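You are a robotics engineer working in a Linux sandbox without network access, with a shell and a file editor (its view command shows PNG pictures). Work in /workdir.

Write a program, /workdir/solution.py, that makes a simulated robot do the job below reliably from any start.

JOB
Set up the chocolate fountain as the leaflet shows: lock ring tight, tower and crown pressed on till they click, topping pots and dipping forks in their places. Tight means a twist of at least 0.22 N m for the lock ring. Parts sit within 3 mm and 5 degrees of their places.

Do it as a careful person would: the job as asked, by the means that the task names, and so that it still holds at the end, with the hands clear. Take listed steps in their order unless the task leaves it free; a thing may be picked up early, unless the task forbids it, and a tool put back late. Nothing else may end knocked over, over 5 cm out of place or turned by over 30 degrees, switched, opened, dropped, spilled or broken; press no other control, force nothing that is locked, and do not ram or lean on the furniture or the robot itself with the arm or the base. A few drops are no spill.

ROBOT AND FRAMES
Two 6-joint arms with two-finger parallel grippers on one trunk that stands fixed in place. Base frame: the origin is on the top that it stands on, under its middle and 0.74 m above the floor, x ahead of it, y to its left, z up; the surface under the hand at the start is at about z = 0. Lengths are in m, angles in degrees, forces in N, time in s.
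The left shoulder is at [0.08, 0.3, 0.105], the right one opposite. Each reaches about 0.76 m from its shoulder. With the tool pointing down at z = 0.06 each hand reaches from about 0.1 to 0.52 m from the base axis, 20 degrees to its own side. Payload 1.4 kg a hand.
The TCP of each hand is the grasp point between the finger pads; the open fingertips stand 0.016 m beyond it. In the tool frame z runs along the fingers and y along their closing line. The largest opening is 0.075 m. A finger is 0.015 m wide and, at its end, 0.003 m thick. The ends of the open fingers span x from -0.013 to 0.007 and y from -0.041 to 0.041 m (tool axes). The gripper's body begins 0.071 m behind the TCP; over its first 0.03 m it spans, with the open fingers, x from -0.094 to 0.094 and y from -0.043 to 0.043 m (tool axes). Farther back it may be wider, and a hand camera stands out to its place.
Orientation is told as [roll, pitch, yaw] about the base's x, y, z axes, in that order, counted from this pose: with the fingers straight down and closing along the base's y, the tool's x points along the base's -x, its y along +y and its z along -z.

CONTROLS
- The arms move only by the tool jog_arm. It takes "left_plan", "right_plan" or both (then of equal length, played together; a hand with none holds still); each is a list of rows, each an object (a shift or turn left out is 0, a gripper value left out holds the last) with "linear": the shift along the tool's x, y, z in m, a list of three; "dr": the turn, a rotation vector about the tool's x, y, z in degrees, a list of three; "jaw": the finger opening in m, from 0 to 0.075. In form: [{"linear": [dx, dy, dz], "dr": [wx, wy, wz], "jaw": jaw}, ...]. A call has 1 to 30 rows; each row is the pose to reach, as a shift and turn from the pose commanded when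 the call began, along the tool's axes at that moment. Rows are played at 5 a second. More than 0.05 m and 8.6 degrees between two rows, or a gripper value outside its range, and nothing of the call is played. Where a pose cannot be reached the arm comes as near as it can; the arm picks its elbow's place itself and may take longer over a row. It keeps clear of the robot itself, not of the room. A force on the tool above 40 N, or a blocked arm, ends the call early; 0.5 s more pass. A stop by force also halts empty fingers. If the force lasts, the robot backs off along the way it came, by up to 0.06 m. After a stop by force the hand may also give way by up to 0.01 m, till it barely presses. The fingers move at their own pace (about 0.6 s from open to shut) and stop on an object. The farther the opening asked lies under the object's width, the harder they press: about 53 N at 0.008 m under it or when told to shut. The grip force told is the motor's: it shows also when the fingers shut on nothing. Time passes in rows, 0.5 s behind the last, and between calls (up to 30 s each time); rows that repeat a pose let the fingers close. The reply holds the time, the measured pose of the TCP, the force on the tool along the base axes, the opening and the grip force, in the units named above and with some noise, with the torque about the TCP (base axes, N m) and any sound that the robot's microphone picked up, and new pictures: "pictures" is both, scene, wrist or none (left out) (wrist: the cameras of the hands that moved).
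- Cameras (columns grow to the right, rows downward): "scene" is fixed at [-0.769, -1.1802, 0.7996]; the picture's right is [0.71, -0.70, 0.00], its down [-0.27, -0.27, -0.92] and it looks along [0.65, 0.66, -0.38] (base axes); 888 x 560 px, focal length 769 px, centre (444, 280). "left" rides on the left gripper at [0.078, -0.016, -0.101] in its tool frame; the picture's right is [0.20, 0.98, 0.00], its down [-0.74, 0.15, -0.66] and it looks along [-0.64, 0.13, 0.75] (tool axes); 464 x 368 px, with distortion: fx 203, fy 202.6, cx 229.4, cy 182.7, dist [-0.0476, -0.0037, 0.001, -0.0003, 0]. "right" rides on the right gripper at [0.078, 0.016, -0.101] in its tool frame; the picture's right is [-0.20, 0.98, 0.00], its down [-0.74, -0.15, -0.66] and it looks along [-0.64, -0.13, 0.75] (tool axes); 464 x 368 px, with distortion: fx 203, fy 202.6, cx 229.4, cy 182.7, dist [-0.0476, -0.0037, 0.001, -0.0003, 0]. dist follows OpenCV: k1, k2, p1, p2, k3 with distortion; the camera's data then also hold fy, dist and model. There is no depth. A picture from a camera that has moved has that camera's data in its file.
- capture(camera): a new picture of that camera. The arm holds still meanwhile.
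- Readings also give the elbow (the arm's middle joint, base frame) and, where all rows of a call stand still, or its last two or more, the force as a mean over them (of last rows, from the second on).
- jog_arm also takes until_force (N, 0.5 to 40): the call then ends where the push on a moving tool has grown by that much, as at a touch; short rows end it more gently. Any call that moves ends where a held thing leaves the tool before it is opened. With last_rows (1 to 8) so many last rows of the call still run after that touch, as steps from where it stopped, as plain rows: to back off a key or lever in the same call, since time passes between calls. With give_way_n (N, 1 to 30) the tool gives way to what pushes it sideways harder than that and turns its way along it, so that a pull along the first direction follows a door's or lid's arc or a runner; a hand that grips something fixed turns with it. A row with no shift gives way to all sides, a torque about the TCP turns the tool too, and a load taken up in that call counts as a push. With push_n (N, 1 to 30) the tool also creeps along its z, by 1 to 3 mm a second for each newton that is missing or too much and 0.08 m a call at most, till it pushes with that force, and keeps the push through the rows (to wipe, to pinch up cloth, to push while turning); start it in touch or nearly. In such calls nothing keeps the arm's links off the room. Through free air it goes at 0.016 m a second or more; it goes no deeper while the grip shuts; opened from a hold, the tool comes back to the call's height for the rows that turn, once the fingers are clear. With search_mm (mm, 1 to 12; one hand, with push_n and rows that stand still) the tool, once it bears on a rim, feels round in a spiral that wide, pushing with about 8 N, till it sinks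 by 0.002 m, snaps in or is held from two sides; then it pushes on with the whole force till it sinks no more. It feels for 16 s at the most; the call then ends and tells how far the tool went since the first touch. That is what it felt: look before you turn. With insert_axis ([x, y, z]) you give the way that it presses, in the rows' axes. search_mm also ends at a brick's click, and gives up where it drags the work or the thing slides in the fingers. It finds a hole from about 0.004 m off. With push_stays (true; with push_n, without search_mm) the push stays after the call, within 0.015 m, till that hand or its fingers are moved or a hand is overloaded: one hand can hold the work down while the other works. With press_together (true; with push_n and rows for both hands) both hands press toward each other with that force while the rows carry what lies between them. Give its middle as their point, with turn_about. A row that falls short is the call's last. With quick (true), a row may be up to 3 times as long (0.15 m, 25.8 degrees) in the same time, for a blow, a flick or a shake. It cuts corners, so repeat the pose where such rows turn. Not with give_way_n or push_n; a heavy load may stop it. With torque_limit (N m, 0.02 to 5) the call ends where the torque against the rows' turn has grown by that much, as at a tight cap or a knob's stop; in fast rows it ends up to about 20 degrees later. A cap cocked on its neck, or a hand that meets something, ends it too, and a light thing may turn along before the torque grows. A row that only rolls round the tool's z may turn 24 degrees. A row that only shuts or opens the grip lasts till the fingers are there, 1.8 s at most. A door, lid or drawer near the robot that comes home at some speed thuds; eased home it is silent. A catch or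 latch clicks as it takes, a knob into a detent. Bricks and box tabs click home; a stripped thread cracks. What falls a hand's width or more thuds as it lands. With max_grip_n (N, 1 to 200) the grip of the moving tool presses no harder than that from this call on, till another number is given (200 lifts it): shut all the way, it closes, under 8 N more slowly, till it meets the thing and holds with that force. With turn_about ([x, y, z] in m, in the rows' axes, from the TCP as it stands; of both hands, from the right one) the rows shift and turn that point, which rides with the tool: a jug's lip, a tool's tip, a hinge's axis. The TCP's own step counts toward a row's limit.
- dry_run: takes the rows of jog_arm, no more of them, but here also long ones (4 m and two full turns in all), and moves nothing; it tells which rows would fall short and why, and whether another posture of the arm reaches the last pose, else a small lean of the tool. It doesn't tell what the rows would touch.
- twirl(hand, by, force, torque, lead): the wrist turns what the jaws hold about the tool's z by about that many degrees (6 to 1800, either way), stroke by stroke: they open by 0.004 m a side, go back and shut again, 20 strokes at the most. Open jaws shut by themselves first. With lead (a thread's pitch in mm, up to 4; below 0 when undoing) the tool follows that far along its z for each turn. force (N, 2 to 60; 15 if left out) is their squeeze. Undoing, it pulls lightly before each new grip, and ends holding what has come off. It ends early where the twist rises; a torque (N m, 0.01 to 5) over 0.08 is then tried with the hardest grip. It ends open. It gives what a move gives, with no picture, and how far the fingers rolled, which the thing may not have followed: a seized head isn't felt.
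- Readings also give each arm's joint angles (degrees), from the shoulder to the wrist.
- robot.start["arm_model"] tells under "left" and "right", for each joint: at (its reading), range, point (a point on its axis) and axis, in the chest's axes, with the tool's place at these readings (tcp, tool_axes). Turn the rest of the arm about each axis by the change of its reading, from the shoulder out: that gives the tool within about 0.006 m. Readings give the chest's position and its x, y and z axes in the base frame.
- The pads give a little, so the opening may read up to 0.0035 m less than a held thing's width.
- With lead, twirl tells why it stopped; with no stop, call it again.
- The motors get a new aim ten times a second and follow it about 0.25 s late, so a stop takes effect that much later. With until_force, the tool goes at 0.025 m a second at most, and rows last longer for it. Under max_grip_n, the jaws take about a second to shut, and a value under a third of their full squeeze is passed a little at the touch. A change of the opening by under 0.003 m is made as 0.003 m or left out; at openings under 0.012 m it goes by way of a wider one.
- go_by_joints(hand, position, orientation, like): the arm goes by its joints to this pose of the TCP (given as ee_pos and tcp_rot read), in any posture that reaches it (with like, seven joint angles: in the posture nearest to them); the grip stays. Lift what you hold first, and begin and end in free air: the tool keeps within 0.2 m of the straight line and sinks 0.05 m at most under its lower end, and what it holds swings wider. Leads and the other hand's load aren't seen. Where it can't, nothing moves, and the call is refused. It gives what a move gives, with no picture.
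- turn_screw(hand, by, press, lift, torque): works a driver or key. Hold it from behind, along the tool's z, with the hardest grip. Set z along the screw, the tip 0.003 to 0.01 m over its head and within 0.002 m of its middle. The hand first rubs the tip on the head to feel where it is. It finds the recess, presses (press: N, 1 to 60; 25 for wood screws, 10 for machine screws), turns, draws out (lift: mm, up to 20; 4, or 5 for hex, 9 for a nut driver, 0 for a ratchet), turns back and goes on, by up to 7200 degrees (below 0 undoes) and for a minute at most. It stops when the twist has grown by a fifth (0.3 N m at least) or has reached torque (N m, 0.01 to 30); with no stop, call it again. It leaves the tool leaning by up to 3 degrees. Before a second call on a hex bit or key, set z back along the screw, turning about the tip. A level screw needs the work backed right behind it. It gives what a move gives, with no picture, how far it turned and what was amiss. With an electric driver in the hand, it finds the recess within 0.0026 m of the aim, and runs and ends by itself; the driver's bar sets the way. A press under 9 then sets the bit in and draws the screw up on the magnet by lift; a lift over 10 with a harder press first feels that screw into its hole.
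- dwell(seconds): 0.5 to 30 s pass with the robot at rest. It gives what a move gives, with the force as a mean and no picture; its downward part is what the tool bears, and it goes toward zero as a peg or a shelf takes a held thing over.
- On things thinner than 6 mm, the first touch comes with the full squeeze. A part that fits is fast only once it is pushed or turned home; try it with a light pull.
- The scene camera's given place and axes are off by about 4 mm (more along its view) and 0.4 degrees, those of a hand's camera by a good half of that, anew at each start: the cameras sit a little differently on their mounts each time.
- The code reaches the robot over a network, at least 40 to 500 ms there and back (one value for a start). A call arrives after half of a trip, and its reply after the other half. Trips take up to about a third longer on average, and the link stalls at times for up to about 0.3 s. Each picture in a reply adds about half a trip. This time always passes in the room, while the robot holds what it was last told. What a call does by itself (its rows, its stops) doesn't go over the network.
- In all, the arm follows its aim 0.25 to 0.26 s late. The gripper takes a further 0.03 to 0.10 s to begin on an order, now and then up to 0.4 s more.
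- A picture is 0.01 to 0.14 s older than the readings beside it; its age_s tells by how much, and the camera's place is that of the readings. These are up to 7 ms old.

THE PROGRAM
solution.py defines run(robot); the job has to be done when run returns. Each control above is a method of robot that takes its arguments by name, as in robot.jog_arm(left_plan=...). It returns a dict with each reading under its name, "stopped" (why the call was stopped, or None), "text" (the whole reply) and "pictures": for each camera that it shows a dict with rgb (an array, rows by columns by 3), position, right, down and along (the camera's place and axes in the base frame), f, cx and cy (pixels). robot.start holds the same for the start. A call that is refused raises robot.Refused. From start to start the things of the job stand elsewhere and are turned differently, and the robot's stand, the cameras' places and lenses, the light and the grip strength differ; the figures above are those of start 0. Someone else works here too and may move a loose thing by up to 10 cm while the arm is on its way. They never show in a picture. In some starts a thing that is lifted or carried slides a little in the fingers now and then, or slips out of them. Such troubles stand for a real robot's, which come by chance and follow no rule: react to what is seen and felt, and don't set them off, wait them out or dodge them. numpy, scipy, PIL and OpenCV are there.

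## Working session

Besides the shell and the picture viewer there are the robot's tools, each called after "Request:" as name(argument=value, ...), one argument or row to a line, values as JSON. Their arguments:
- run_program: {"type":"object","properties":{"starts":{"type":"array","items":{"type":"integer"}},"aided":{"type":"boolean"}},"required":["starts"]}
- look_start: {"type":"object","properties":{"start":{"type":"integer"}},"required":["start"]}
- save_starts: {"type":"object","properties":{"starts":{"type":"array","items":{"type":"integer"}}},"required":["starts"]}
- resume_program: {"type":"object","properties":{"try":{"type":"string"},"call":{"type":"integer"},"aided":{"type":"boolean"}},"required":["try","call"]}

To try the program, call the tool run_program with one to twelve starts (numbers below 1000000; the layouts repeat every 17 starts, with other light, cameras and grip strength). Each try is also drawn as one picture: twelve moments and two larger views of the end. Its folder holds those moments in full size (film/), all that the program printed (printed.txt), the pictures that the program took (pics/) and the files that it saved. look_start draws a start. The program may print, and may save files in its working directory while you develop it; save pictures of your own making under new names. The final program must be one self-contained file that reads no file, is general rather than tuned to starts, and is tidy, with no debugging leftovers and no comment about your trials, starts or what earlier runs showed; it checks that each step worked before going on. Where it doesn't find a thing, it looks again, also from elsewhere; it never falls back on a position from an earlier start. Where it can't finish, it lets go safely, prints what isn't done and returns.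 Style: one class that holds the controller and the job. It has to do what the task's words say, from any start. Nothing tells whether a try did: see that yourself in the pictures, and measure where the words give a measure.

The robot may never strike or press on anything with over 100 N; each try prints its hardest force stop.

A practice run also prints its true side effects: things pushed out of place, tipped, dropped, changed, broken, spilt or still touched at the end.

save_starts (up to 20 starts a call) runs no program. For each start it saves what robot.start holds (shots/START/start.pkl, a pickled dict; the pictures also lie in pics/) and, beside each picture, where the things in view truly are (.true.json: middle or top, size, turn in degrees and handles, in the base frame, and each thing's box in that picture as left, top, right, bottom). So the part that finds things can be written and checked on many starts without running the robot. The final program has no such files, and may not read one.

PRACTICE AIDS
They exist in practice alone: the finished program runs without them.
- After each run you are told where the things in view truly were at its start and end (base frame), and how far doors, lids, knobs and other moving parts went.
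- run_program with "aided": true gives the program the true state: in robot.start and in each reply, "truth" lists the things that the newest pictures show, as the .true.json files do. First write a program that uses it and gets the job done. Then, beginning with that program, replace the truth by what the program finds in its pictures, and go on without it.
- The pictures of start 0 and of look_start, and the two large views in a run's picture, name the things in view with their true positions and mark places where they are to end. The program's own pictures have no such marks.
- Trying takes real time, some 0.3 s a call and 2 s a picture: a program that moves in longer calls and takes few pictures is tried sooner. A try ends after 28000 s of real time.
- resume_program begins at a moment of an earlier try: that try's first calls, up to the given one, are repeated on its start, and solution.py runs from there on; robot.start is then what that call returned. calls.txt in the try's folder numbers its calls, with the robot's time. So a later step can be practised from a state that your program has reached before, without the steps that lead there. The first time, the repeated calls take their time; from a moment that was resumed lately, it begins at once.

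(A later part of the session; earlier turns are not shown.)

```bash
cd /workdir; ls runs | tail -30; for n in 8 9 10 11 12 13 14 2; do echo "=== $n"; sed 's/  */ /g' runs/041_start$n/dev.txt | grep -E "DROP |BACK|GAVE|FORGET|NO ROUTE|WRONG|CRASH|upright" | cut -c1-200; done
```

```text
037_start90
037_start91
038_start100
038_start101
038_start102
038_start103
038_start92
038_start93
038_start94
038_start95
038_start96
038_start97
038_start98
038_start99
040_start0
040_start1
040_start2
040_start3
040_start4
040_start5
040_start6
040_start7
041_start10
041_start11
041_start12
041_start13
041_start14
041_start2
041_start8
041_start9
=== 8
[198] DROP auger 4 [107.5 -75.4 164.4] lean 3.9 true [108 -76 165] 2
[200] FORGET auger [107.8 -74.8 165.4] lean 4.0 true [109 -74 70] 1
[351] DROP medium tier perch [ 106.1 -322.2 63.3] lean 0.6 true [ 110 -323 64] 0
[353] FORGET medium tier [ 106.8 -322.4 62.9] lean 0.7 true [ 108 -324 34] 17
[503] DROP yellow fork 0 [ 203.9 -362.4 108.7] lean 1.0 true [ 207 -360 109] 0
[505] FORGET yellow fork [ 204. -362. 108.7] lean 1.0 true [ 204 -357 65] 5
[552] upright yellow fork 1 0.41 [0.7 0.3 2.7] [ 37. -124.4 73.2] lean 2.7 true [ 38 -124 74] 2
[564] DROP teal fork 5 [ 122.7 -280.9 144.6] lean 4.4 true [ 125 -280 145] 4
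[566] FORGET teal fork [ 122.5 -281.9 145.7] lean 4.7 true [ 85 -316 14] 90
[618] upright teal fork 1 0.33 [0.9 0.1 4.4] [ 1.6 -123.9 72.9] lean 4.4 true [ 3 -124 74] 4
[661] upright teal fork 1 0.41 [0.6 0. 2.6] [ -2.3 -123.5 72.9] lean 2.6 true [ -2 -123 74] 2
[674] BACK red fork
[702] BACK done None [ 203.6 -400.4 65.2] lean 7.2 true [ 205 -398 65] 7
[740] upright red fork 1 0.39 [0.8 0. 2.5] [ -42.1 -123. 72.9] lean 2.5 true [ -41 -123 74] 3
[744] upright yellow fork 3 0.36 [ 0.6 -0. 2.2] [ 37.4 -124.5 72.9] lean 2.2 true [ 38 -124 74] 2
[746] upright teal fork 1 0.29 [0.5 0.3 2.5] [ -2.6 -123.4 73.2] lean 2.5 true [ -2 -123 74] 2
[754] upright red fork 5 0.28 [0.8 0.1 2.8] [ -42.3 -122.8 73. ] lean 2.8 true [ -41 -123 74] 3
=== 9
[200] BACK auger
[201] DROP auger 3 [ 136.9 -133.8 119.2] lean 1.0 true [ 138 -135 119] 1
[203] BACK done right [ 136.4 -133.6 119.1] lean 0.8 true [ 135 -135 70] 0
[203] FORGET auger [ 136.4 -133.6 119.1] lean 0.8 true [ 135 -135 70] 0
[248] FORGET tower [187.7 -33.9 26.9] lean 94.3 true [180 -31 29] 95
[352] DROP medium tier perch [ 174.5 -250.7 61.8] lean 0.3 true [ 175 -251 63] 0
[354] FORGET medium tier [ 174.6 -250.7 62.2] lean 0.3 true [ 182 -244 30] 11
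[507] DROP yellow fork 3 [ 182.9 -336.6 140.2] lean 3.7 true [ 183 -337 140] 3
[509] FORGET yellow fork [ 181.2 -336.4 140.3] lean 3.9 true [ 123 -335 14] 90
[551] upright yellow fork 1 0.36 [ 1. -0.2 3.6] [ 42. -125. 72.6] lean 3.6 true [ 42 -126 74] 4
[593] upright teal fork 1 0.35 [ 0.7 -0.1 3.2] [ -1.6 -122.9 72.8] lean 3.2 true [ -2 -123 74] 3
[607] DROP red fork 8 [ 114.6 -237.5 142.1] lean 2.5 true [ 115 -237 141] 3
[609] FORGET red fork [ 114.1 -238. 142.3] lean 2.6 true [ 165 -246 14] 90
[649] FORGET red fork [160.5 -20.7 5.9] lean 86.3 true [160 -16 14] 90
[751] upright red fork 1 0.38 [1.2 0.7 4. ] [ -42.1 -122.8 73.5] lean 4.0 true [ -42 -123 74] 4
[755] NO ROUTE right 0 [112.9 -33.3 149.4 78. 172.2 106.1] [-13.7 -30. 144.5 63.5 53.5 66.4] [-6.3 24.2]
[761] upright yellow fork 5 0.61 [ 0.8 -0.2 3.2] [ 40.4 -122.9 72.7] lean 3.2 true [ 42 -125 73] 5
[765] upright teal fork 2 0.39 [0.7 0.1 3.1] [ -1.6 -123.1 73. ] lean 3.1 true [ -2 -123 74] 3
[767] upright red fork 1 0.42 [0.9 0.3 3.5] [ -42. -123. 73.2] lean 3.5 true [ -42 -123 74] 4
=== 10
[211] DROP auger 3 [100.9 -87.3 153.4] lean 2.7 true [ 99 -88 154] 2
[213] FORGET auger [100.7 -86.8 154. ] lean 2.7 true [ 47 -144 20] 90
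[228] FORGET auger [ 47.1 -147.5 16.7] lean 91.5 true [ 47 -144 20] 90
[241] FORGET auger [ 47.3 -146.8 18. ] lean 92.4 true [ 47 -144 20] 90
[255] FORGET auger [ 47.1 -147.6 17.1] lean 92.1 true [ 47 -144 20] 90
[269] FORGET auger [ 47.8 -148.3 16.2] lean 91.2 true [ 47 -144 20] 90
[289] FORGET auger [ 47.3 -146.5 17. ] lean 89.1 true [ 47 -144 20] 90
[289] GAVE UP auger
[389] DROP medium tier perch [ 83.7 -324.3 62. ] lean 0.7 true [ 83 -326 63] 0
[391] FORGET medium tier [ 84.1 -324.3 62.7] lean 0.5 true [ 87 -319 35] 17
[511] BACK yellow fork
[531] BACK done None [ 191. -348.3 64.8] lean 0.3 true [ 190 -348 66] 0
[574] upright yellow fork 1 0.36 [0.6 0. 2.4] [128.4 19.6 72.9] lean 2.4 true [128 20 74] 2
[586] DROP teal fork 8 [ 170.1 -116.6 117.5] lean 0.2 true [ 169 -116 118] 0
[588] FORGET teal fork [ 171.1 -116.8 116.2] lean 0.1 true [ 205 -160 14] 90
[667] upright teal fork 1 0.34 [1.4 0.2 4.9] [126.2 -20.1 73. ] lean 4.9 true [126 -20 73] 5
[711] upright teal fork 1 0.34 [ 0.5 -0.1 2.4] [121.8 -19.5 72.8] lean 2.4 true [122 -19 74] 2
[723] DROP red fork 0 [ 190.6 -391. 102. ] lean 1.8 true [ 189 -391 102] 1
[725] FORGET red fork [ 191.1 -390.7 104.3] lean 1.8 true [ 185 -390 65] 6
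[772] upright red fork 1 0.47 [ 0.4 -0.1 2.4] [115.2 -59. 72.8] lean 2.4 true [115 -59 74] 2
[774] upright yellow fork 1 0.43 [0.6 0.1 2.4] [128.3 19.5 73. ] lean 2.4 true [128 20 74] 2
[776] upright teal fork 1 0.45 [ 0.5 -0.2 2.4] [121.8 -19.7 72.7] lean 2.4 true [122 -19 74] 2
[778] upright red fork 1 0.47 [ 0.6 -0.1 2.4] [115.3 -59. 72.8] lean 2.4 true [115 -59 74] 2
=== 11
[87] SEARCH small tier 49/55 17s WRONG [ 192.3 -304.7 8.6] lean 4.4 true [ 189 -303 21] 0
[204] BACK auger
[205] DROP auger 3 [ 194.6 -141.3 117.9] lean 0.8 true [ 195 -139 118] 0
[207] BACK done right [ 194.8 -140.3 118.5] lean 0.8 true [ 194 -141 70] 0
[207] FORGET auger [ 194.8 -140.3 118.5] lean 0.8 true [ 194 -141 70] 0
[305] NO ROUTE right 0 [ 86.9 -10. 154.9 -66.2 141.5 -6. ] [64.5 2.8 74.9 65.8 88.9 -1.5] [12.8 27.5]
[305] NO ROUTE right 1 [ 86.9 -10. 154.9 -66.2 141.5 -6. ] [64.5 2.8 74.9 65.8 88.9 -1.5] [12.8 27.5]
[364] DROP medium tier perch [ 154.5 -345.1 61.8] lean 1.4 true [ 157 -344 63] 0
[366] FORGET medium tier [ 155.5 -344.4 62.9] lean 1.4 true [ 156 -346 34] 17
[417] FORGET small tier [ 193.1 -299.8 12.2] lean 3.4 true [ 189 -303 21] 0
[525] upright yellow fork 1 0.39 [0.1 0. 0.5] [ 7.9 -130.5 73. ] lean 0.5 true [ 9 -130 74] 0
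[536] DROP teal fork 3 [ 232. -279.6 120.7] lean 1.0 true [ 234 -277 121] 1
[538] FORGET teal fork [ 232.2 -279.6 122.1] lean 1.0 true [ 261 -280 14] 90
[552] FORGET teal fork [ 260.4 -282.6 11.6] lean 90.3 true [ 261 -280 14] 90
[567] FORGET teal fork [ 260.1 -282.5 12.6] lean 89.2 true [ 261 -280 14] 90
[580] FORGET teal fork [ 259.8 -282.9 12.4] lean 89.2 true [ 261 -280 14] 90
[594] FORGET teal fork [ 260. -282.3 11.8] lean 88.2 true [ 261 -280 14] 90
[608] FORGET teal fork [ 259.6 -283.2 12.1] lean 88.6 true [ 261 -280 14] 90
[608] GAVE UP teal fork
[622] DROP red fork 8 [ 149.6 -242.8 152. ] lean 1.9 true [ 150 -241 153] 1
[624] FORGET red fork [ 149.3 -243.2 152.7] lean 1.8 true [ 112 -274 14] 90
[689] upright red fork 1 0.34 [1.4 0.1 5.2] [ -67.1 -113.6 72.9] lean 5.2 true [ -66 -114 73] 5
[722] upright red fork 1 0.37 [0.5 0.7 1.9] [ -70.5 -110.8 73.6] lean 1.9 true [ -70 -111 74] 2
[724] upright yellow fork 1 0.46 [0.1 0.3 0.5] [ 8.1 -130.4 73.2] lean 0.5 true [ 9 -130 74] 0
[726] upright red fork 1 0.35 [0.8 0.7 3. ] [ -71.1 -110.3 73.5] lean 3.0 true [ -70 -111 74] 2
=== 12
[206] BACK auger
[206] DROP auger 0 [ 133. -137.7 114.3] lean 0.9 true [ 134 -135 114] 0
[208] BACK done right [ 133.1 -137.6 114.7] lean 0.8 true [ 135 -135 70] 0
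[208] FORGET auger [ 133.1 -137.6 114.7] lean 0.8 true [ 135 -135 70] 0
[359] DROP medium tier perch [ 91.3 -336.2 61.5] lean 0.5 true [ 95 -336 63] 1
[361] FORGET medium tier [ 92.1 -337.5 62.8] lean 0.1 true [ 103 -331 35] 17
[509] upright yellow fork 1 0.43 [ 0.9 -0.2 3. ] [ 37.5 -123.6 72.7] lean 3.0 true [ 38 -123 74] 3
[520] DROP teal fork 0 [ 202.7 -321.7 110.9] lean 0.8 true [ 207 -319 111] 0
[522] FORGET teal fork [ 202.8 -321.4 110.4] lean 0.8 true [ 203 -320 65] 5
[571] upright teal fork 1 0.38 [1.2 0. 4.3] [ -2.4 -122.1 72.8] lean 4.3 true [ -1 -122 73] 5
[605] upright teal fork 1 0.42 [0.8 0. 3.3] [ -2.6 -122.7 72.9] lean 3.3 true [ -2 -123 74] 3
[616] DROP red fork 0 [ 203.3 -405.7 108.6] lean 0.9 true [ 209 -404 110] 1
[618] FORGET red fork [ 203. -406.6 109.2] lean 0.6 true [ 205 -399 65] 7
[665] upright red fork 1 0.35 [0.6 0.1 2.5] [ -42.8 -122.8 73. ] lean 2.5 true [ -42 -123 74] 2
[669] upright yellow fork 2 0.41 [0.7 0.2 2.7] [ 37.3 -123.8 73.1] lean 2.7 true [ 38 -123 74] 3
[671] upright teal fork 1 0.35 [0.6 0.1 2.9] [ -2.6 -122.9 73. ] lean 2.9 true [ -2 -123 74] 3
[675] upright red fork 3 0.41 [ 0.6 -0.3 2.4] [ -42.4 -122.7 72.6] lean 2.5 true [ -42 -123 74] 2
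=== 13
[202] BACK auger
[203] DROP auger 4 [ 182.3 -136. 117.7] lean 0.6 true [ 180 -135 118] 1
[205] BACK done right [ 182.7 -136.4 118.4] lean 0.4 true [ 182 -136 70] 0
[205] FORGET auger [ 182.7 -136.4 118.4] lean 0.4 true [ 182 -136 70] 0
[251] FORGET tower [ 247.8 -205.4 28.2] lean 94.6 true [ 190 -243 28] 95
[328] NO ROUTE right 0 [ 77.7 -17.2 158.3 -58.6 123.1 -4.8] [62.7 4. 74.3 67.7 91.3 1.3] [11.2 27.8]
[391] DROP medium tier perch [ 152.6 -330.2 63.2] lean 0.6 true [ 152 -331 64] 1
[393] FORGET medium tier [ 153.6 -330.2 64.8] lean 0.4 true [ 156 -325 34] 17
[514] DROP yellow fork 3 [ 233.7 -330. 148. ] lean 1.3 true [ 232 -330 149] 2
[516] FORGET yellow fork [ 232.9 -330. 149. ] lean 1.2 true [ 172 -323 14] 90
[590] upright yellow fork 1 0.35 [1.8 0. 6.4] [-11.5 128.7 72.6] lean 6.4 true [-11 129 73] 7
[627] upright yellow fork 1 0.33 [ 0.7 -0.3 3.4] [ -7.2 132.8 72.5] lean 3.4 true [ -6 133 74] 3
[640] DROP teal fork 8 [ 127.2 -159.6 138.6] lean 3.5 true [ 126 -157 139] 3
[642] FORGET teal fork [ 126.7 -159.5 138.4] lean 3.6 true [ 171 -169 14] 90
[689] FORGET teal fork [206.7 12.5 9.2] lean 87.3 true [240 103 14] 90
[739] upright teal fork 1 0.36 [1.5 0.2 5.6] [ 27.4 119.9 72.8] lean 5.6 true [ 28 120 73] 5
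[780] upright teal fork 1 0.46 [0.6 0.1 2.6] [ 31.5 122.7 72.9] lean 2.6 true [ 32 123 74] 2
[821] upright red fork 1 0.33 [0.4 0. 2.7] [ 69.9 113.1 72.9] lean 2.7 true [ 70 113 74] 2
[825] upright yellow fork 2 0.45 [ 0.8 -0.4 3.2] [ -6.8 132.7 72.4] lean 3.2 true [ -6 133 74] 3
[829] upright teal fork 2 0.4 [0.7 0.3 2.6] [ 31.5 122.5 73.2] lean 2.6 true [ 32 123 74] 2
[831] upright red fork 1 0.41 [0.7 0.3 2.8] [ 69.8 112.8 73.2] lean 2.8 true [ 70 113 74] 2
=== 14
[210] DROP auger 0 [ 227.6 -145.8 115. ] lean 1.7 true [ 226 -147 116] 1
[212] FORGET auger [ 228. -145.1 114.8] lean 1.6 true [ 227 -148 70] 0
[254] FORGET tower [178.7 -80.2 28.7] lean 94.7 true [126 -42 29] 95
[383] DROP medium tier perch [ 197.6 -339.3 61.8] lean 0.7 true [ 197 -341 63] 0
[385] FORGET medium tier [ 197.9 -338.8 62.8] lean 0.7 true [ 195 -343 35] 17
[501] DROP yellow fork 0 [ 299.4 -371.1 109.8] lean 0.8 true [ 298 -373 110] 0
[503] FORGET yellow fork [ 299.7 -371.5 108.8] lean 0.8 true [ 298 -373 66] 0
[546] upright yellow fork 1 0.35 [0.7 0.2 2.8] [ 11.1 -129.4 73.1] lean 2.8 true [ 10 -129 74] 3
[558] BACK teal fork
[576] BACK done None [ 301.4 -331. 64.4] lean 4.6 true [ 302 -333 65] 6
[607] upright teal fork 1 0.37 [0.4 0.2 2.2] [ -28. -120.7 73.1] lean 2.2 true [ -29 -120 74] 2
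[618] DROP red fork 3 [ 281.1 -355.1 120.8] lean 0.8 true [ 280 -356 121] 1
[620] FORGET red fork [ 279.4 -355.8 121.1] lean 0.9 true [ 278 -317 44] 129
[632] SEARCH red fork 0/47 2s WRONG [ 278.6 -316.9 13.2] lean 86.8 true [ 278 -317 44] 129
[708] upright red fork 5 0.49 [1.1 0.2 4.3] [ -67.5 -111.1 73. ] lean 4.4 true [ -68 -111 73] 4
[741] upright red fork 1 0.34 [0.7 0.3 2.5] [ -67.3 -112.9 73.2] lean 2.5 true [ -68 -112 74] 2
[743] upright yellow fork 1 0.43 [ 0.5 -0. 2.8] [ 11. -129. 72.8] lean 2.8 true [ 10 -129 74] 2
[745] upright teal fork 1 0.34 [0.5 0.1 2.2] [ -27.8 -120.9 73. ] lean 2.3 true [ -29 -120 74] 2
[747] upright red fork 1 0.34 [0.7 0.3 2.6] [ -67.3 -112.9 73.2] lean 2.6 true [ -68 -112 74] 2
=== 2
[201] BACK auger
[202] DROP auger 5 [ 210.7 -135. 118.5] lean 1.2 true [ 208 -135 118] 0
[204] BACK done right [ 210.9 -135. 118.6] lean 1.3 true [ 209 -137 70] 0
[204] FORGET auger [ 210.9 -135. 118.6] lean 1.3 true [ 209 -137 70] 0
[355] DROP medium tier perch [ 173.9 -338.6 64.5] lean 0.2 true [ 174 -340 65] 0
[357] FORGET medium tier [ 174.1 -338.3 65. ] lean 0.1 true [ 172 -341 34] 17
[436] FORGET crown [280.2 197.9 17.9] lean 0.2 true [225 141 19] 0
[498] DROP yellow fork 5 [ 204.9 -291.7 136.7] lean 2.8 true [ 204 -293 137] 3
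[500] FORGET yellow fork [ 204.4 -292. 136.5] lean 2.8 true [ 168 -261 14] 90
[549] upright yellow fork 1 0.34 [ 1.1 -0.6 4.6] [ 62.4 -116.6 72.2] lean 4.6 true [ 62 -117 73] 5
[586] upright yellow fork 1 0.33 [ 0.8 -0.2 2.6] [ 58.1 -115.9 72.7] lean 2.6 true [ 57 -115 74] 2
[597] DROP teal fork 3 [ 234.9 -299.6 132.5] lean 1.8 true [ 234 -301 133] 1
[599] FORGET teal fork [ 232.7 -299.1 131.5] lean 1.9 true [ 176 -382 14] 90
[670] upright teal fork 1 0.44 [1.6 0.1 4.6] [ 20.7 -120.7 72.9] lean 4.6 true [ 20 -121 73] 5
[700] upright teal fork 1 0.42 [ 0.5 -0.1 2.1] [ 19.1 -121.9 72.8] lean 2.1 true [ 18 -122 74] 2
[734] upright red fork 1 0.38 [0.5 0.3 2. ] [ -20.2 -128.4 73.2] lean 2.1 true [ -21 -128 74] 2
[738] upright yellow fork 2 0.34 [ 0.7 -0.1 2.6] [ 58. -115.9 72.8] lean 2.6 true [ 57 -116 74] 2
[742] upright teal fork 3 0.49 [0.5 0.2 2.3] [ 18.8 -122.1 73.1] lean 2.3 true [ 18 -122 74] 2
[744] upright red fork 1 0.28 [ 0.6 -0.1 2.4] [ -20.8 -128.4 72.8] lean 2.5 true [ -21 -128 74] 2
```

```bash
cd /workdir; wc -l src/*.py; cat src/a_head.py src/b_shapes.py
```

```text
   46 src/a_head.py
   48 src/b_shapes.py
  170 src/c_math.py
  225 src/d_init.py
  275 src/e_vision.py
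  255 src/f_motion.py
  263 src/g_find.py
   98 src/h_plan.py
  361 src/i_handle.py
   87 src/j_job.py
    4 src/z_run.py
 1832 total
"""Sets up the chocolate fountain in the leaflet's order.

Lengths are in mm, angles in degrees and poses are 4 x 4 matrices. Every thing
has a shape model whose edges are fitted to the hand cameras' pictures. One
Kalman filter turns these fits into the things' poses and the arms' errors.
"""
from collections import Counter
from itertools import chain
from types import SimpleNamespace

import cv2
import numpy as np
from scipy.spatial.transform import Rotation

SIDE = {'left': 1, 'right': -1}
OTHER = {'left': 'right', 'right': 'left'}
UPPER_ARM, FOREARM, ELBOW_BEND, WRIST = 264.0, 252.24, 13.76, 74.0
TCP = (44.0, 0.0, 166.4)
JOINT_LOW = np.array([-148, -88, 26, -88, 2, -118])
JOINT_HIGH = np.array([173, 118, 175, 88, 178, 118])
GIVE = np.array([0.75, 0.78, 0.75, 2, 4, 6])  # degrees per N m
MAST = ((50, 0, 0), (-120, 0, 550))
OPEN = 75.0
BOARD = 8.0
BOARD_HALF = (170, 430)
PEG = (65, -135, 0)  # where the auger stands on the board
FAR = 75
EASY = 11
LIFT = 45.0
PITCH = 2.0
TIGHT = 0.5
PARKED = np.array([-15, -35, 85, 70, 90, 0.0])

# An arm's errors in the filter: joint offsets, sag of four joints per N m, the
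# foot's pose, the camera's pose, and what is left over at the present posture.
OFFSETS, SAG, FOOT, MOUNT, REST = (slice(0, 6), slice(6, 10), slice(10, 16),
                                   slice(16, 22), slice(22, 28))
ARM_MEAN = np.r_[np.zeros(6), 0.05, 0.1, 0.35, 1.0, np.zeros(18)]
ARM_SPREAD = np.r_[0.7, 1, 1, 3, 3, 3, 0.06, 0.12, 0.3, 0.5, 6, 4, 3, 0.5, 0.7, 0.3,
                   2, 2, 2, 0.3, 0.3, 0.3, 0.6, 0.6, 0.6, 0.15, 0.15, 0.15]
SCALE_SPREAD = 0.6  # per cent, of how large a thing looks

# A finger in slices along the tool's z: z, least x, thickness.
FINGER = ((16, -7, 3), (8, -13, 4.5), (0, -20, 6), (-10, -31, 8.5), (-20, -42, 12),
          (-33, -60, 17), (-45, -100, 22), (-58, -100, 25), (-70, -48, 25))
FINGER_EDGE = 6.0

# Round bodies are closed (radius, height) outlines: up the outside, down the inside.
HOUSING = [(0, 9), (67.6, 9), (60.2, 64.9), (56.4, 69.2), (7.06, 69.2), (7.06, 87), (2.9, 87),
           (2.9, 100), (0.8, 103), (0, 103)]
SEAT = [(29, 9), (29, 17), (25.9, 17), (25.9, 9)]
HOLE = [(11.3, 44.6), (11.3, 44.9), (5.7, 44.9), (5.7, 44.6)]
BASIN = [(8.7, 0), (59, 0), (65.6, 2), (70.3, 5.8), (73.3, 11.3), (77.8, 28.8), (81.6, 29.6), (81.6, 30),
         (76.3, 30), (71, 11.5), (68.5, 7), (64.5, 4.2), (59, 3.2), (8.7, 3.2)]
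RING = [(8.5, 0), (23.5, 0), (23.5, 13), (12.6, 13), (13.1, 17), (11.6, 22), (8.5, 22)]
AUGER = [(0, 0), (6.3, 0), (6.3, 13.5), (4.5, 13.5), (4.5, 106), (6.3, 106), (6.3, 121), (4, 124), (0, 124)]
TOWER = [(14.2, 0), (23, 0), (23, 34.8), (20.5, 34.8), (20.5, 64.9), (18, 64.9), (18, 94.8), (15.5, 94.8),
         (15.5, 120), (13.2, 120)]
LARGE = [(58, 0), (57.2, 5.5), (53.8, 10), (48.3, 13.9), (39, 17.1), (23.7, 18.8), (23.7, 29),
         (20.9, 29), (20.9, 17)]
MEDIUM = [(47, 0), (46, 5.8), (43.6, 9.3), (39.6, 12.5), (33, 15.5), (21.1, 16.7), (21.1, 27),
          (18.4, 27), (18.4, 15)]
SMALL = [(36, 0), (35.3, 5.4), (33.7, 8.4), (30.3, 11.7), (26.1, 13.2), (18.6, 14.5), (18.6, 25),
         (15.9, 25), (15.9, 13)]
CROWN = [(16.2, 0), (18.6, 0), (18.6, 11.5), (25, 20.8), (24.7, 21), (16.4, 11.4), (12.1, 11.4),
         (12.1, 8), (16.2, 8)]
POT = [(0, 0), (22.9, 0), (23.5, 32), (21.3, 32), (21.3, 24.5), (0, 24.5)]
FORK = [(0, 0), (1.6, 0), (1.6, 64), (3.8, 64), (5.9, 69.7), (6, 101.7), (3.9, 105), (0, 105)]

SEATS = {'white pot': (-122.4, 34.2), 'pink pot': (-122.4, -34.2)}
HOLES = {'yellow fork': (124.8, 40), 'teal fork': (124.8, 0), 'red fork': (124.8, -40)}
SOUGHT = ['basin', 'auger', 'large tier', 'medium tier', 'small tier', 'lock ring', 'pink pot', *HOLES,
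          'tower', 'crown', 'white pot']
STACKED = ['large tier', 'medium tier', 'small tier', 'crown']
# Things that can lie on their sides: the lean of the axis, and the height of its middle.
LYING = {'tower': (94.8, 20.9), 'auger': (90, 12.2), **dict.fromkeys(HOLES, (86.4, 4.9))}
SHAPES = {
    'base': dict(outline=HOUSING, colour='pink',
                 extras=[(SEAT, at) for at in SEATS.values()] + [(HOLE, at) for at in HOLES.values()],
                 boxes=[((-160, -72, 0), (160, 72, 9), 20), ((108.4, -58, 9), (142.4, 58, 44.6), 0)]),
    'basin': dict(outline=BASIN, colour='pale'),
    'lock ring': dict(outline=RING, colour='dark'),
    'auger': dict(outline=AUGER, colour='pale', helix=(12.05, 15, 106, 17.6)),
    'tower': dict(outline=TOWER, colour='pale'),
    'large tier': dict(outline=LARGE, colour='pale'),
    'medium tier': dict(outline=MEDIUM, colour='pale'),
    'small tier': dict(outline=SMALL, colour='pale'),
    'crown': dict(outline=CROWN, colour='pale'),
    'white pot': dict(outline=POT, colour='pale'),
    'pink pot': dict(outline=POT, colour='pink'),
    'yellow fork': dict(outline=FORK, colour='yellow', prongs=21),
    'teal fork': dict(outline=FORK, colour='teal', prongs=21),
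    'red fork': dict(outline=FORK, colour='red', prongs=21),
}
```

```bash
cd /workdir; cat src/h_plan.py src/i_handle.py src/j_job.py src/z_run.py
```

```text
    # ---- Choosing grips ----

    def place(self, name):
        """The pose that a thing has when it's mounted."""
        return self.pose('base') @ shift(*PLACES[name].at)

    def rate(self, hand, tools, opening, heights):
        """How comfortably the hand moves between two heights over each of these tool poses."""
        q = self.solve(hand, up(np.linspace(*heights, 4)[:, None], tools))
        room = self.joint_room(hand, q).min(0)
        rating = np.minimum(3 * (room - 3), 20)
        able = rating > 0
        if able.any():
            free = self.clearance(hand, q[:, able].reshape(-1, 6), opening, beside=PARKED).reshape(4, -1).min(0)
            rating[able] = np.minimum(rating[able], free)
        rating = rating + 2 * np.minimum(rating - 4, 0) - abs(q[0, :, 4] - 90) / 25 - abs(q[0, :, 5]) / 50
        return np.where(able, rating, -np.inf)

    def best_spin(self, hand, name, pose, grip, heights=(0, LIFT)):
        """The best way round to hold a thing that is at this pose: its rating and the thing's pose."""
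        kept = self.state.copy(), self.spread.copy(), dict(self.anchor), dict(self.bearer)
        self.suppose(name, pose, np.zeros(6))
        poses = pose @ turn('z', np.arange(0, 360, 5.0))
        rating = self.rate(hand, poses @ grip.pose, grip.opening, heights)
        if pose[2, 3] < 40 and norm(pose[:3, 3] - self.place(name)[:3, 3]) > 20:
            eyes = up(20, poses @ grip.pose @ self.mount[hand])[:, :3, 3]
            rating -= np.clip(12 - self.sight(eyes, self.middle(name), name), 0, 12)
        if lean(pose) > 45:
            rating[abs((poses @ grip.pose)[:, 2, 1]) > 0.3] = -np.inf
            rating -= 15 * abs((poses @ grip.pose)[:, 2, 1])
        self.state, self.spread, self.anchor, self.bearer = kept
        return rating.max(), poses[rating.argmax()]

    def sift(self, name, pose, choices, heights=(0, LIFT)):
        """Those choices of a hand and a grip that also do for a thing at this pose, the best first.

        A choice that has been made again and again gives way to others.
        """
        kept = []
        for choice in choices:
            rating, spun = self.best_spin(choice.hand, name, pose, choice.grip, heights)
            ratings = choice.ratings + [rating]
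            cost = choice.grip.cost + 5 * max(self.uses[name, choice.hand, id(choice.grip)] - 1, 0)
            if rating > -18:
                kept.append(SimpleNamespace(hand=choice.hand, grip=choice.grip, ratings=ratings,
                                            spun=choice.spun if choice.ratings else spun,
                                            merit=min(ratings) + sum(ratings) / 10 - cost))
        return sorted(kept, key=lambda choice: -choice.merit)

    def choices(self, name, pose, ways=None, heights=(0, LIFT)):
        """The hands and grips that can hold a thing at this pose, the best first."""
        return self.sift(name, pose, [SimpleNamespace(hand=hand, grip=grip, ratings=[])
                                      for hand in SIDE for grip in ways or GRIPS[name]], heights)

    def stopovers(self, name, holders):
        """Free poses on the board from which a thing gets to its place with ease, each with
        the best of these choices for putting it down there. The awkward ones come last."""
        way, model = PLACES[name], self.model[name]
        final = self.choices(name, self.place(name), heights=(way.end, way.clear))
        enough = min(EASY, final[0].merit - 3) if final else EASY
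        final = [choice for choice in final if choice.merit > enough - 2]
        lying = name in HOLES or (name in LYING and lean(self.pose(name)) > 45)
        attitudes = [pose for pose, _ in self.attitudes(name, True)[::4]] if lying else [shift(0, 0, BOARD)]
        spots = self.board + np.mgrid[-130:131:20, -360:361:20, 0:1].reshape(3, -1).T
        poses = shift(*spots.T)[:, None] @ np.array(attitudes)
        points = carry(poses, model.skin[:50])
        others = [other for other in self.anchor if other != name]
        room = np.minimum(self.things_gap(points, others), self.fixed_gap(points)).min(2)
        room[(abs(points - self.board)[..., :2] > BOARD_HALF).any((2, 3))] = 0
        home = (350, 80 * SIDE[holders[0].hand], 0)
        merit = np.minimum(room, 45).mean(1) - norm(spots - home) / 15
        left, awkward = (room > 8).any(1), []
        for _ in range(12):
            best = np.argmax(np.where(left, merit, -np.inf))
            options = [(choice, pose) for pose in poses[best, left[best] & (room[best] > 8)]
                       for choice in self.sift(name, pose, holders)[:1]]
            left &= norm(spots - spots[best]) > 45
            for choice, pose in sorted(options, key=lambda option: -option[0].merit):
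                if any(onward.merit > enough for onward in self.sift(name, pose, final)):
                    if choice.ratings[-1] > 6:
                        yield choice, pose
                    else:
                        awkward.append((choice, pose))
        yield from sorted(awkward, key=lambda option: -option[0].merit)

    def plan(self, name):
        """The hand and grip that take a thing to its place, or to a stopover if that is awkward; or None."""
        way = PLACES[name]
        first = self.choices(name, self.pose(name))
        best = self.sift(name, self.place(name), first, (way.end, way.clear))[:1]
        self.detour = False
        if first and not (best and best[0].merit > min(EASY, first[0].merit) - 4):
            for choice, _ in self.stopovers(name, first):
                if not best or choice.merit > best[0].merit + 4:
                    self.detour = True
                    return choice
        return best[0] if best else None

    # ---- Taking and placing ----

    def miss(self, name, goal):
        """How far a thing's foot is beside and above a goal, and how much it leans."""
        between = inverse(goal) @ self.pose(name)
        return norm(between[:2, 3]), between[2, 3], lean(between)

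    def grasps(self, hand):
        """Whether the fingers stand as far apart as their grip should have them."""
        return abs(self.opening(hand) + 1 - self.hold[hand].width) < min(0.6 * self.hold[hand].width, 6)

    def survey_fountain(self, view, but):
        """Measures the base and what is mounted on it."""
        seen = [self.observe(view, name) for name in list(self.anchor)
                if name != but and 'base' in (name, self.bearer[name])]
        if not any(seen):
            self.measure(view, 'base')

    def measure(self, view, name):
        """Like observe, but allows for a thing that has shifted or slid in the fingers."""
        there = self.observe(view, name, 0.43 if name == 'base' else 0.34)
        if there is False:
            spread = self.spread.copy()
            self.unsettle(name, (4, 1, 4, 3, 10, 3) if self.bearer[name] in SIDE
                          else (5, 5, 0, 0, 0, 3) if name == 'base' else (6, 6, 1, 1, 1, 4))
            there = self.observe(view, name, 0.47)
            if not there:
                self.spread = spread
        return there

    def watch(self, hand, name):
        """Measures one thing and the fountain, from the side too if there's a witness; tells as observe does."""
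        if self.bearer[name] in SIDE:
            self.unsettle(name, (0.3, 0.1, 0.3, 0.3, 1, 0.3))
        view, sideways = self.look(hand), False
        if self.witness:
            side = self.look(self.witness)
            self.survey_fountain(side, name)
            sideways = self.measure(side, name)
        there = self.measure(view, name)
        self.survey_fountain(view, name)
        return sideways or there

    def post(self, name, goal):
        """Sends the idle hand to be a witness, from the side, of how the held thing comes to its goal."""
        hand = self.bearer[name]
        idle, point = OTHER[hand], up(PLACES[name].gates[-1] + 15, goal)[:3, 3]
        view, lowered = self.look(idle), self.solve(hand, self.bring(name, goal))
        options = self.random.uniform(JOINT_LOW, JOINT_HIGH, (200, 6))
        for scatter in (50, 25, 12, 6):
            options = np.repeat(options[:4 * scatter], 150, 0)
            options += scatter * self.random.normal(size=options.shape)
            options = options[self.joint_room(idle, options) > 5]
            cameras = self.links(idle, options)[-1] @ self.mount[idle]
            pixels = self.project(view, carry(inverse(cameras), point + np.outer((-35, 0, 35), (0, 0, 1))))
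            away = cameras[:, :3, 3] - point
            cost = (abs(norm(away) - 170) / 150 - 2 * abs(away @ self.pose(hand)[:3, 1]) / norm(away)
                    + (away[:, 2] / norm(away) - 0.4) ** 2 * 8 + norm(options - view.q) / 200
                    + norm(pixels[:, 1] - (view.lens['cx'], view.lens['cy'] / 2)) / 400
                    + 3 * (~self.pick_pixels(view.free, pixels)).sum(1))
            best = np.argsort(cost)[:1500]
            options, cost, eyes = options[best], cost[best], point + away[best]
            free = np.minimum(self.clearance(idle, options), self.clearance(idle, options, beside=lowered))
            cost += np.maximum(28 - free, 0) / 4 + (self.clearance(idle, (options + view.q) / 2) < 0)
            if name not in STACKED:
                cost += np.clip(15 - self.sight(eyes, point, name), 0, 15) / 3
            options, cost = options[np.argsort(cost)], np.sort(cost)
        if any(self.travel(idle, q) for q in options[cost < 3][:40:10]):
            self.witness = idle
            self.unsettle(name, (1, 0.2, 1, 0.5, 5, 0.5))
        self.say('post', self.witness, cost[0], options[0])

    def reach(self, name, choice, lift=LIFT):
        """Brings the open fingers down round a thing by sight; tells whether they got there."""
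        hand, grip = choice.hand, choice.grip
        tool = lambda: respin(self.pose(name), choice.spun) @ grip.pose
        self.jaw[hand], self.hold[hand] = grip.opening, grip
        self.uses[name, hand, id(grip)] += 1
        if not (self.make_way(hand) and self.travel(hand, self.solve(hand, up(lift, tool())))):
            return False
        if not self.bearer[name]:
            self.unsettle(name, (3, 3, 0.5, 0.5, 0.5, 0.5))
        for height in (26, 4):
            there = self.watch(hand, name)
            if there is None:
                there = height < 26 or self.bearer[name] or name in self.last_seen
            if not (there and self.joint_room(hand, self.solve(hand, tool())) > 1.5
                    and self.settle(hand, up(height, tool()), 1.5)):
                self.glide(hand, up(lift - height, self.pose(hand)))
                self.forget(name)
                return False
        return self.glide(hand, tool())

    def grasp(self, name, choice):
        """Grips a thing; tells whether it's between the fingers."""
        hand = choice.hand
        if not self.reach(name, choice):
            return False
        self.grip(hand, 0)
        self.say('gap', self.opening(hand), choice.grip.width, untwist(inverse(respin(self.pose(name), choice.spun) @ choice.grip.pose) @ self.pose(hand)))
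        if self.grasps(hand):
            return True
        self.grip(hand, choice.grip.opening)
        self.glide(hand, up(LIFT, self.pose(hand)))
        self.forget(name)
        return False

    def take(self, name, choice):
        """Picks a thing up, clear of the fountain if it was on it. A fork's tilt only shows from the side."""
        hand = choice.hand
        if self.grasp(name, choice):
            self.taken_from = self.pose(name)
            beside, above, _ = self.miss(name, self.place(name))
            self.suppose(name, self.pose(name), (1.5, 1.5, 1.5, 2, 4, 2), hand)
            if 2 < lean(self.taken_from) < 25:
                self.glide(hand, self.bring(name, up(-11, shift(*self.taken_from[:3] @ (0, 0, 14, 1)))), 3)
            self.glide(hand, up(PLACES[name].clear - above if beside < 20 else LIFT, self.aimed(hand)), 8)
            if self.grasps(hand) and name not in HOLES:
                self.watch(hand, name)

    def bring(self, name, goal):
        """The tool's pose that has the held thing at a goal, spun as it is now."""
        now = self.pose(name)
        return respin(goal, now) @ inverse(now) @ self.pose(self.bearer[name])

    def present_grip(self, name):
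        """The grip in which a thing is now held."""
        hand = self.bearer[name]
        return SimpleNamespace(pose=inverse(self.pose(name)) @ self.pose(hand), opening=self.hold[hand].opening, cost=0)

    def hover(self, name, goal, way):
        """Carries the held thing to above a goal; tells whether it got there."""
        hand, grip = self.bearer[name], self.present_grip(name)
        if not self.grasps(hand):
            return False
        rating, spun = self.best_spin(hand, name, goal, grip, (way.end, way.clear))
        return rating > -30 and self.travel(hand, self.solve(hand, up(way.clear + 3, spun @ grip.pose)))

    def align(self, name, goal):
        """Brings the held thing to where goal() says, by sight; tells whether it got there."""
        hand = self.bearer[name]
        for _ in range(3):
            self.settle(hand, self.bring(name, goal()))
            if not (self.grasps(hand) and self.watch(hand, name)):
                return False
            beside, above, tilt = self.miss(name, goal())
            self.say('align', beside, above, tilt, self.rel(name))
            if beside < 1.1 and abs(above) < 1.8 and tilt < 1.5:
                break
        return beside < 2.5 and abs(above) < 3

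    def sink(self, name, goal, high, low):
        """Lowers the held thing from one height over a goal toward another; tells the height it came to."""
        hand = self.bearer[name]
        heights = np.r_[high, high, np.arange(high, low, -3.0), low, low]
        self.trace(hand, up(heights, self.bring(name, goal)), 1.5 * (heights == low))
        self.watch(hand, name)
        self.say('sink', low, self.miss(name, goal), self.reading[hand + '_force'], self.rel(name))
        return self.miss(name, goal)[1]

    def pass_gate(self, name, goal, gate, end):
        """Tries a narrow part with light touches round the goal; tells how far aside it went in, or None."""
        hand = self.bearer[name]
        x, y, _ = self.middle(name) - (self.pose(hand) @ self.mount[hand])[:3, 3]
        for size, angle in TRIALS:
            aside = shift(size * cos(atan(y, x) + angle), size * sin(atan(y, x) + angle), 0)
            if self.sink(name, aside @ goal(), gate, max(gate - 11, end)) < gate - 7:
                return aside
            if not self.grasps(hand):
                break
        return None

    def hook(self, name, goal):
        """Works a tight bore over the tower's top: tilted, it's drawn against the tower, then levelled."""
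        hand, (poses, push) = self.bearer[name], weave(HOOKING, MOUTH)
        sides = turn('z', np.arange(0, 360, 30))
        q = self.solve(hand, self.bring(name, goal() @ sides @ poses[0]))
        ease = np.minimum(self.clearance(hand, q, self.hold[hand].opening), 20) - norm(q - self.joints(hand)) / 5
        for side in sides[np.argsort(-ease)[:3]]:
            if not self.align(name, lambda: goal() @ side @ poses[0]):
                break
            self.trace(hand, self.bring(name, goal() @ side @ poses), push)
            self.watch(hand, name)
            self.say('hook', self.miss(name, goal()), self.reading[hand + '_force'], self.rel(name))
            if self.miss(name, goal())[1] < PLACES[name].end + 1:
                return True
            self.glide(hand, up(8, self.pose(hand)))
        return False

    def prop(self, name, goal):
        """Lowers a fork along one wall of its hole, so that it has little room to lean when it's let go."""
        hand, (poses, push) = self.bearer[name], weave(PROPPING)
        x, y, _ = (inverse(goal) @ self.pose(hand))[:3, 1]
        self.trace(hand, self.bring(name, goal @ turn('z', atan(y, x)) @ poses), push)
        self.watch(hand, name)
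        self.say('prop', self.miss(name, goal), self.reading[hand + '_force'], self.rel(name))
        return self.miss(name, goal)[1] < 4

    def lower(self, name, goal, way):
        """Takes the held thing down through the gates of its berth; tells whether it came home."""
        aside = np.eye(4)
        if not self.watch(self.bearer[name], name):
            return False
        if way is PLACES['small tier']:
            return self.hook(name, goal)
        for gate in way.gates:
            if not self.align(name, lambda: aside @ up(gate, goal())):
                return False
            if gate == way.end:
                return True
            aside = self.pass_gate(name, goal, gate, way.end)
            if aside is None:
                return False
        if name in HOLES and way is not RETURN:
            return self.prop(name, aside @ goal())
        return gate - 13 < way.end or self.sink(name, aside @ goal(), gate - 11, way.end) < way.end + 5

    def release(self, hand, name, goal, bearer):
        """Lets go, draws the hand back and looks whether the thing is at the goal or where it was let go."""
        guesses = [respin(goal, self.pose(name)), self.pose(name)]
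        self.glide(hand, self.pose(hand))
        self.grip(hand, self.hold[hand].opening)
        self.suppose(name, guesses[0], np.zeros(6), bearer)
        self.glide(hand, up(LIFT - 15, self.pose(hand)))
        view, shares = self.look(hand), []
        self.survey_fountain(view, name)
        for guess in guesses:
            self.suppose(name, guess, (2, 2, 3, 3, 3, 2), bearer)
            fit = self.locate(view, name)
            shares.append(fit.share if fit else 0)
        self.suppose(name, guesses[np.argmax(shares)], (2, 2, 3, 3, 3, 2), bearer)
        self.say('released', np.round(shares, 2).tolist())
        if not self.observe(view, name, 0.36):
            self.forget(name)

    def deliver(self, name, goal, way):
        """Carries the held thing to a goal, and lets go if it comes home; tells whether it got above the goal."""
        hand = self.bearer[name]
        if not self.hover(name, goal(), way):
            return False
        self.tries[name] += 1
        if (self.tries[name] > 1 or name in STACKED or name in HOLES) and not self.witness:
            self.post(name, goal())
        if not self.lower(name, goal, way):
            self.glide(hand, up(way.clear + 3 - self.miss(name, goal())[1], self.pose(hand)), 6)
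        elif way is RETURN:
            self.release(hand, name, goal(), None)
        else:
            if any(grip is self.hold[hand] for grip in PRESSING.get(name, ())):
                self.push_home(hand, name)
            self.release(hand, name, goal(), 'base')
        return True

    def set_aside(self, name):
        """Puts the held thing down on a stopover; tells whether it got to one."""
        hand = self.bearer[name]
        holder = SimpleNamespace(hand=hand, grip=self.present_grip(name), ratings=[])
        for _, spot in self.stopovers(name, [holder]) if self.grasps(hand) else ():
            if self.hover(name, spot, ASIDE):
                self.watch(hand, name)
                self.align(name, lambda: up(ASIDE.gates[0], spot))
                self.sink(name, spot, ASIDE.gates[0], -2)
                self.release(hand, name, spot, None)
                return True
        return False

    def put_down(self, name):
        """Puts the held thing on a stopover, or else back where it came from."""
        return self.set_aside(name) or self.deliver(name, lambda: self.taken_from, RETURN)

    def put(self, name):
        """Takes the held thing on its planned way to its place, or else puts it down to take it afresh."""
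        detour, self.detour = self.detour, False
        if not (detour and self.set_aside(name) or self.deliver(name, lambda: self.place(name), PLACES[name])):
            self.put_down(name)

    def fetch(self, name):
        """Picks a thing up as planned; if no grip does, the thing is sought anew."""
        choice = self.plan(name)
        self.say('fetch', name, self.detour, choice and repr((choice.hand, round(choice.merit), round(atan(choice.grip.pose[0, 2], -choice.grip.pose[2, 2])), choice.grip.width)))
        if choice:
            self.take(name, choice)
        else:
            self.forget(name)

    # ---- Fastening ----

    def twist_ring(self, hand, angle, **options):
        """Turns the gripped lock ring along its thread, clockwise for a positive angle."""
        axis, angles = self.pose('lock ring'), np.linspace(0, angle, 2 + int(angle / 7.6))[1:]
        turned = axis @ up(-PITCH * angles / 360, turn('z', -angles)) @ inverse(axis)
        return self.trace(hand, turned @ self.aimed(hand), **options)

    def swing(self, hand):
        """The tool's poses in the longest clockwise stroke that a hand can give the lock ring."""
        grip = GRIPS['lock ring'][0]
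        tools = self.pose('lock ring') @ turn('z', -np.arange(0, 720, 7.5)) @ grip.pose
        q = self.solve(hand, tools)
        unable = (self.joint_room(hand, q) < 4) | (self.clearance(hand, q, grip.opening, beside=PARKED) < 0)
        return max(np.split(tools, np.flatnonzero(unable)), key=len)[1:30]

    def stroke(self, hand):
        """Takes the lock ring afresh and turns it as far as the wrist goes; tells whether it came tight."""
        tools = self.swing(hand)
        now = np.argmin(norm(untwist(inverse(self.pose(hand)) @ tools)[:, 3:]))
        self.trace(hand, tools[now::-1])
        self.settle(hand, tools[0], 1.5)
        self.grip(hand, 0)
        tight = False
        if self.grasps(hand) and not self.twist_ring(hand, 7.5 * (len(tools) - 1), push=2, torque_limit=0.25):
            for _ in range(8):
                self.twist_ring(hand, 3)
                tight = self.reading[hand + '_moment'][2] > TIGHT
                self.say('creep', repr(self.reading[hand + '_moment'][2]))
                if tight:
                    break
        self.say('stroke', len(tools), self.reading[hand + '_moment'], self.joints(hand), self.rel('lock ring'))
        self.glide(hand, self.pose(hand))
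        self.grip(hand, self.hold[hand].opening)
        return tight

    def tighten(self, name):
        """Screws the lock ring down; tells whether it's tight on the basin."""
        choices = self.choices(name, self.pose(name), GRIPS[name][:1], (0, 30))
        choice = max(choices, key=lambda choice: len(self.swing(choice.hand)) + choice.merit / 4, default=None)
        if not (choice and self.reach(name, choice, 30)):
            return False
        hand, tight = choice.hand, False
        for _ in range(14):
            tight = self.stroke(hand)
            self.unsettle(name, (0.2, 0.2, 1, 0.2, 0.2, 0))
            self.unsettle('base', (0.5, 0.5, 0, 0, 0, 0.5))
            if not self.watch(hand, name) or tight:
                break
        self.glide(hand, up(30, self.pose(hand)))
        return tight and self.miss(name, self.place(name))[1] < 3

    def clicked(self, name):
        """Whether the clicks heard so far tell that the tower, or both tower and crown, are home."""
        return self.sounds.count('snap') - self.sounds.count('pop') > list(PRESSING).index(name)

    def push_home(self, hand, name):
        """Pushes what the fingers hold straight down, harder and harder, till it clicks."""
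        tool, push = self.pose(hand), 0
        while push < 32 and not self.clicked(name):
            if not self.trace(hand, [tool] * 5, push + np.array([2, 4, 6, 8, 8])):
                break
            push += 8
        self.say('pressed', push, self.sounds, self.reading[hand + '_force'], untwist(inverse(tool) @ self.pose(hand)))
        if push:
            self.trace(hand, [tool] * 4, np.linspace(push, 0, 5)[1:])

    def press(self, name):
        """Grips the tower or the crown from above and pushes it home; tells whether it has clicked."""
        if not self.clicked(name):
            choices = self.choices(name, self.pose(name), PRESSING[name])
            if choices and self.grasp(name, choices[0]):
                self.push_home(choices[0].hand, name)
                self.release(choices[0].hand, name, self.place(name), 'base')
        return self.clicked(name) and name in self.anchor

    # ---- The job ----

    def prepare(self):
        """Finds the base, learns the arms' errors on it and seeks the parts; tells whether there is a base."""
        if not any(self.make_way(hand) and self.find_base(hand) for hand in SIDE):
            return False
        self.find_board([view for hand in SIDE if self.make_way(hand) for view in self.calibrate(hand)])
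        self.board_doubt = 6.0
        views = self.sweep(self.cells(30))
        for name in SOUGHT:
            if not self.search(name, views, self.cells(50 if name in SEATS else 10)):
                self.find(name)
        return True

    def seated(self, name):
        """Whether a thing is seen in its place, though perhaps not yet fast."""
        beside, above, tilt = self.miss(name, self.place(name))
        highest, steepest = (10, 9) if name == 'lock ring' else (6, 5.5) if name in PRESSING else (3.5, 5.5)
        return beside < 5 and above < highest and tilt < steepest

    def upright(self, name):
        """Measures a fork in its hole afresh, from as many sides as it takes; tells whether it leans little enough."""
        self.suppose(name, respin(self.place(name), self.pose(name)), (0.3, 0.3, 0.5, 3, 3, 2), 'base')
        tilts = np.ix_(self.slot[name][3:5], self.slot[name][3:5])
        for count, hand in enumerate(3 * list(SIDE)):
            view = self.look(hand) if count < 2 else self.look_closer(hand, name)
            if view:
                self.survey_fountain(view, name)
                self.observe(view, name, 0.36)
            doubt = np.sqrt(np.linalg.eigvalsh(self.spread[tilts]).max())
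            if count and doubt < 0.5:
                break
        self.say('upright', name, count, repr(round(doubt, 2)), self.miss(name, self.place(name)), self.rel(name))
        return self.miss(name, self.place(name))[2] + 2 * doubt < 4.4 + 0.25 * self.tries[name]

    def advance(self, name):
        """Does whatever a thing needs next; tells whether it's now in its place and fast."""
        fasten = {'lock ring': self.tighten, 'tower': self.press, 'crown': self.press}.get(name)
        hand = self.bearer[name]
        if hand in SIDE and not self.grasps(hand):
            self.forget(name)
        elif hand in SIDE:
            self.put(name)
        elif not self.seated(name) or name in HOLES and not self.upright(name):
            self.fetch(name)
        elif name in HOLES:
            return True
        elif not fasten or fasten(name):
            self.suppose(name, respin(self.place(name), self.pose(name)), (0.5, 0.5, 1, 0.5, 0.5, 5), 'base')
            return True
        return False

    def attempt(self, step, *args):
        """Runs a step, which fails if a call is refused or if there is nothing to choose from."""
        try:
            return step(*args)
        except (self.robot.Refused, ValueError, LookupError, cv2.error) as trouble:
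            print(f'A step ({step.__name__}) failed: {trouble}')
            self.say('CRASH', traceback.format_exc())
            return False

    def install(self, name):
        """Works on a thing till it's in its place and fast; tells whether it is."""
        for _ in range(16):
            if not (name in self.anchor or self.attempt(self.find, name)):
                break
            if self.attempt(self.advance, name):
                return True
        return False

    def retire(self, hand):
        """Puts down what a hand still holds and takes the hand clear."""
        for _ in range(3):
            if self.held(hand):
                self.put_down(self.held(hand))
        self.park(hand)

    def work(self):
        """Does the job. The forks are gone over again, since they may topple a while after they're let go."""
        undone = [*PLACES, *HOLES, *HOLES]
        if self.attempt(self.prepare):
            while undone and self.install(undone[0]):
                undone.pop(0)
        for hand in SIDE:
            self.attempt(self.retire, hand)
        print('Not done: ' + ', '.join(dict.fromkeys(undone)) if undone else 'The fountain is set up.')


def run(robot):
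    Fountain(robot).work()
```

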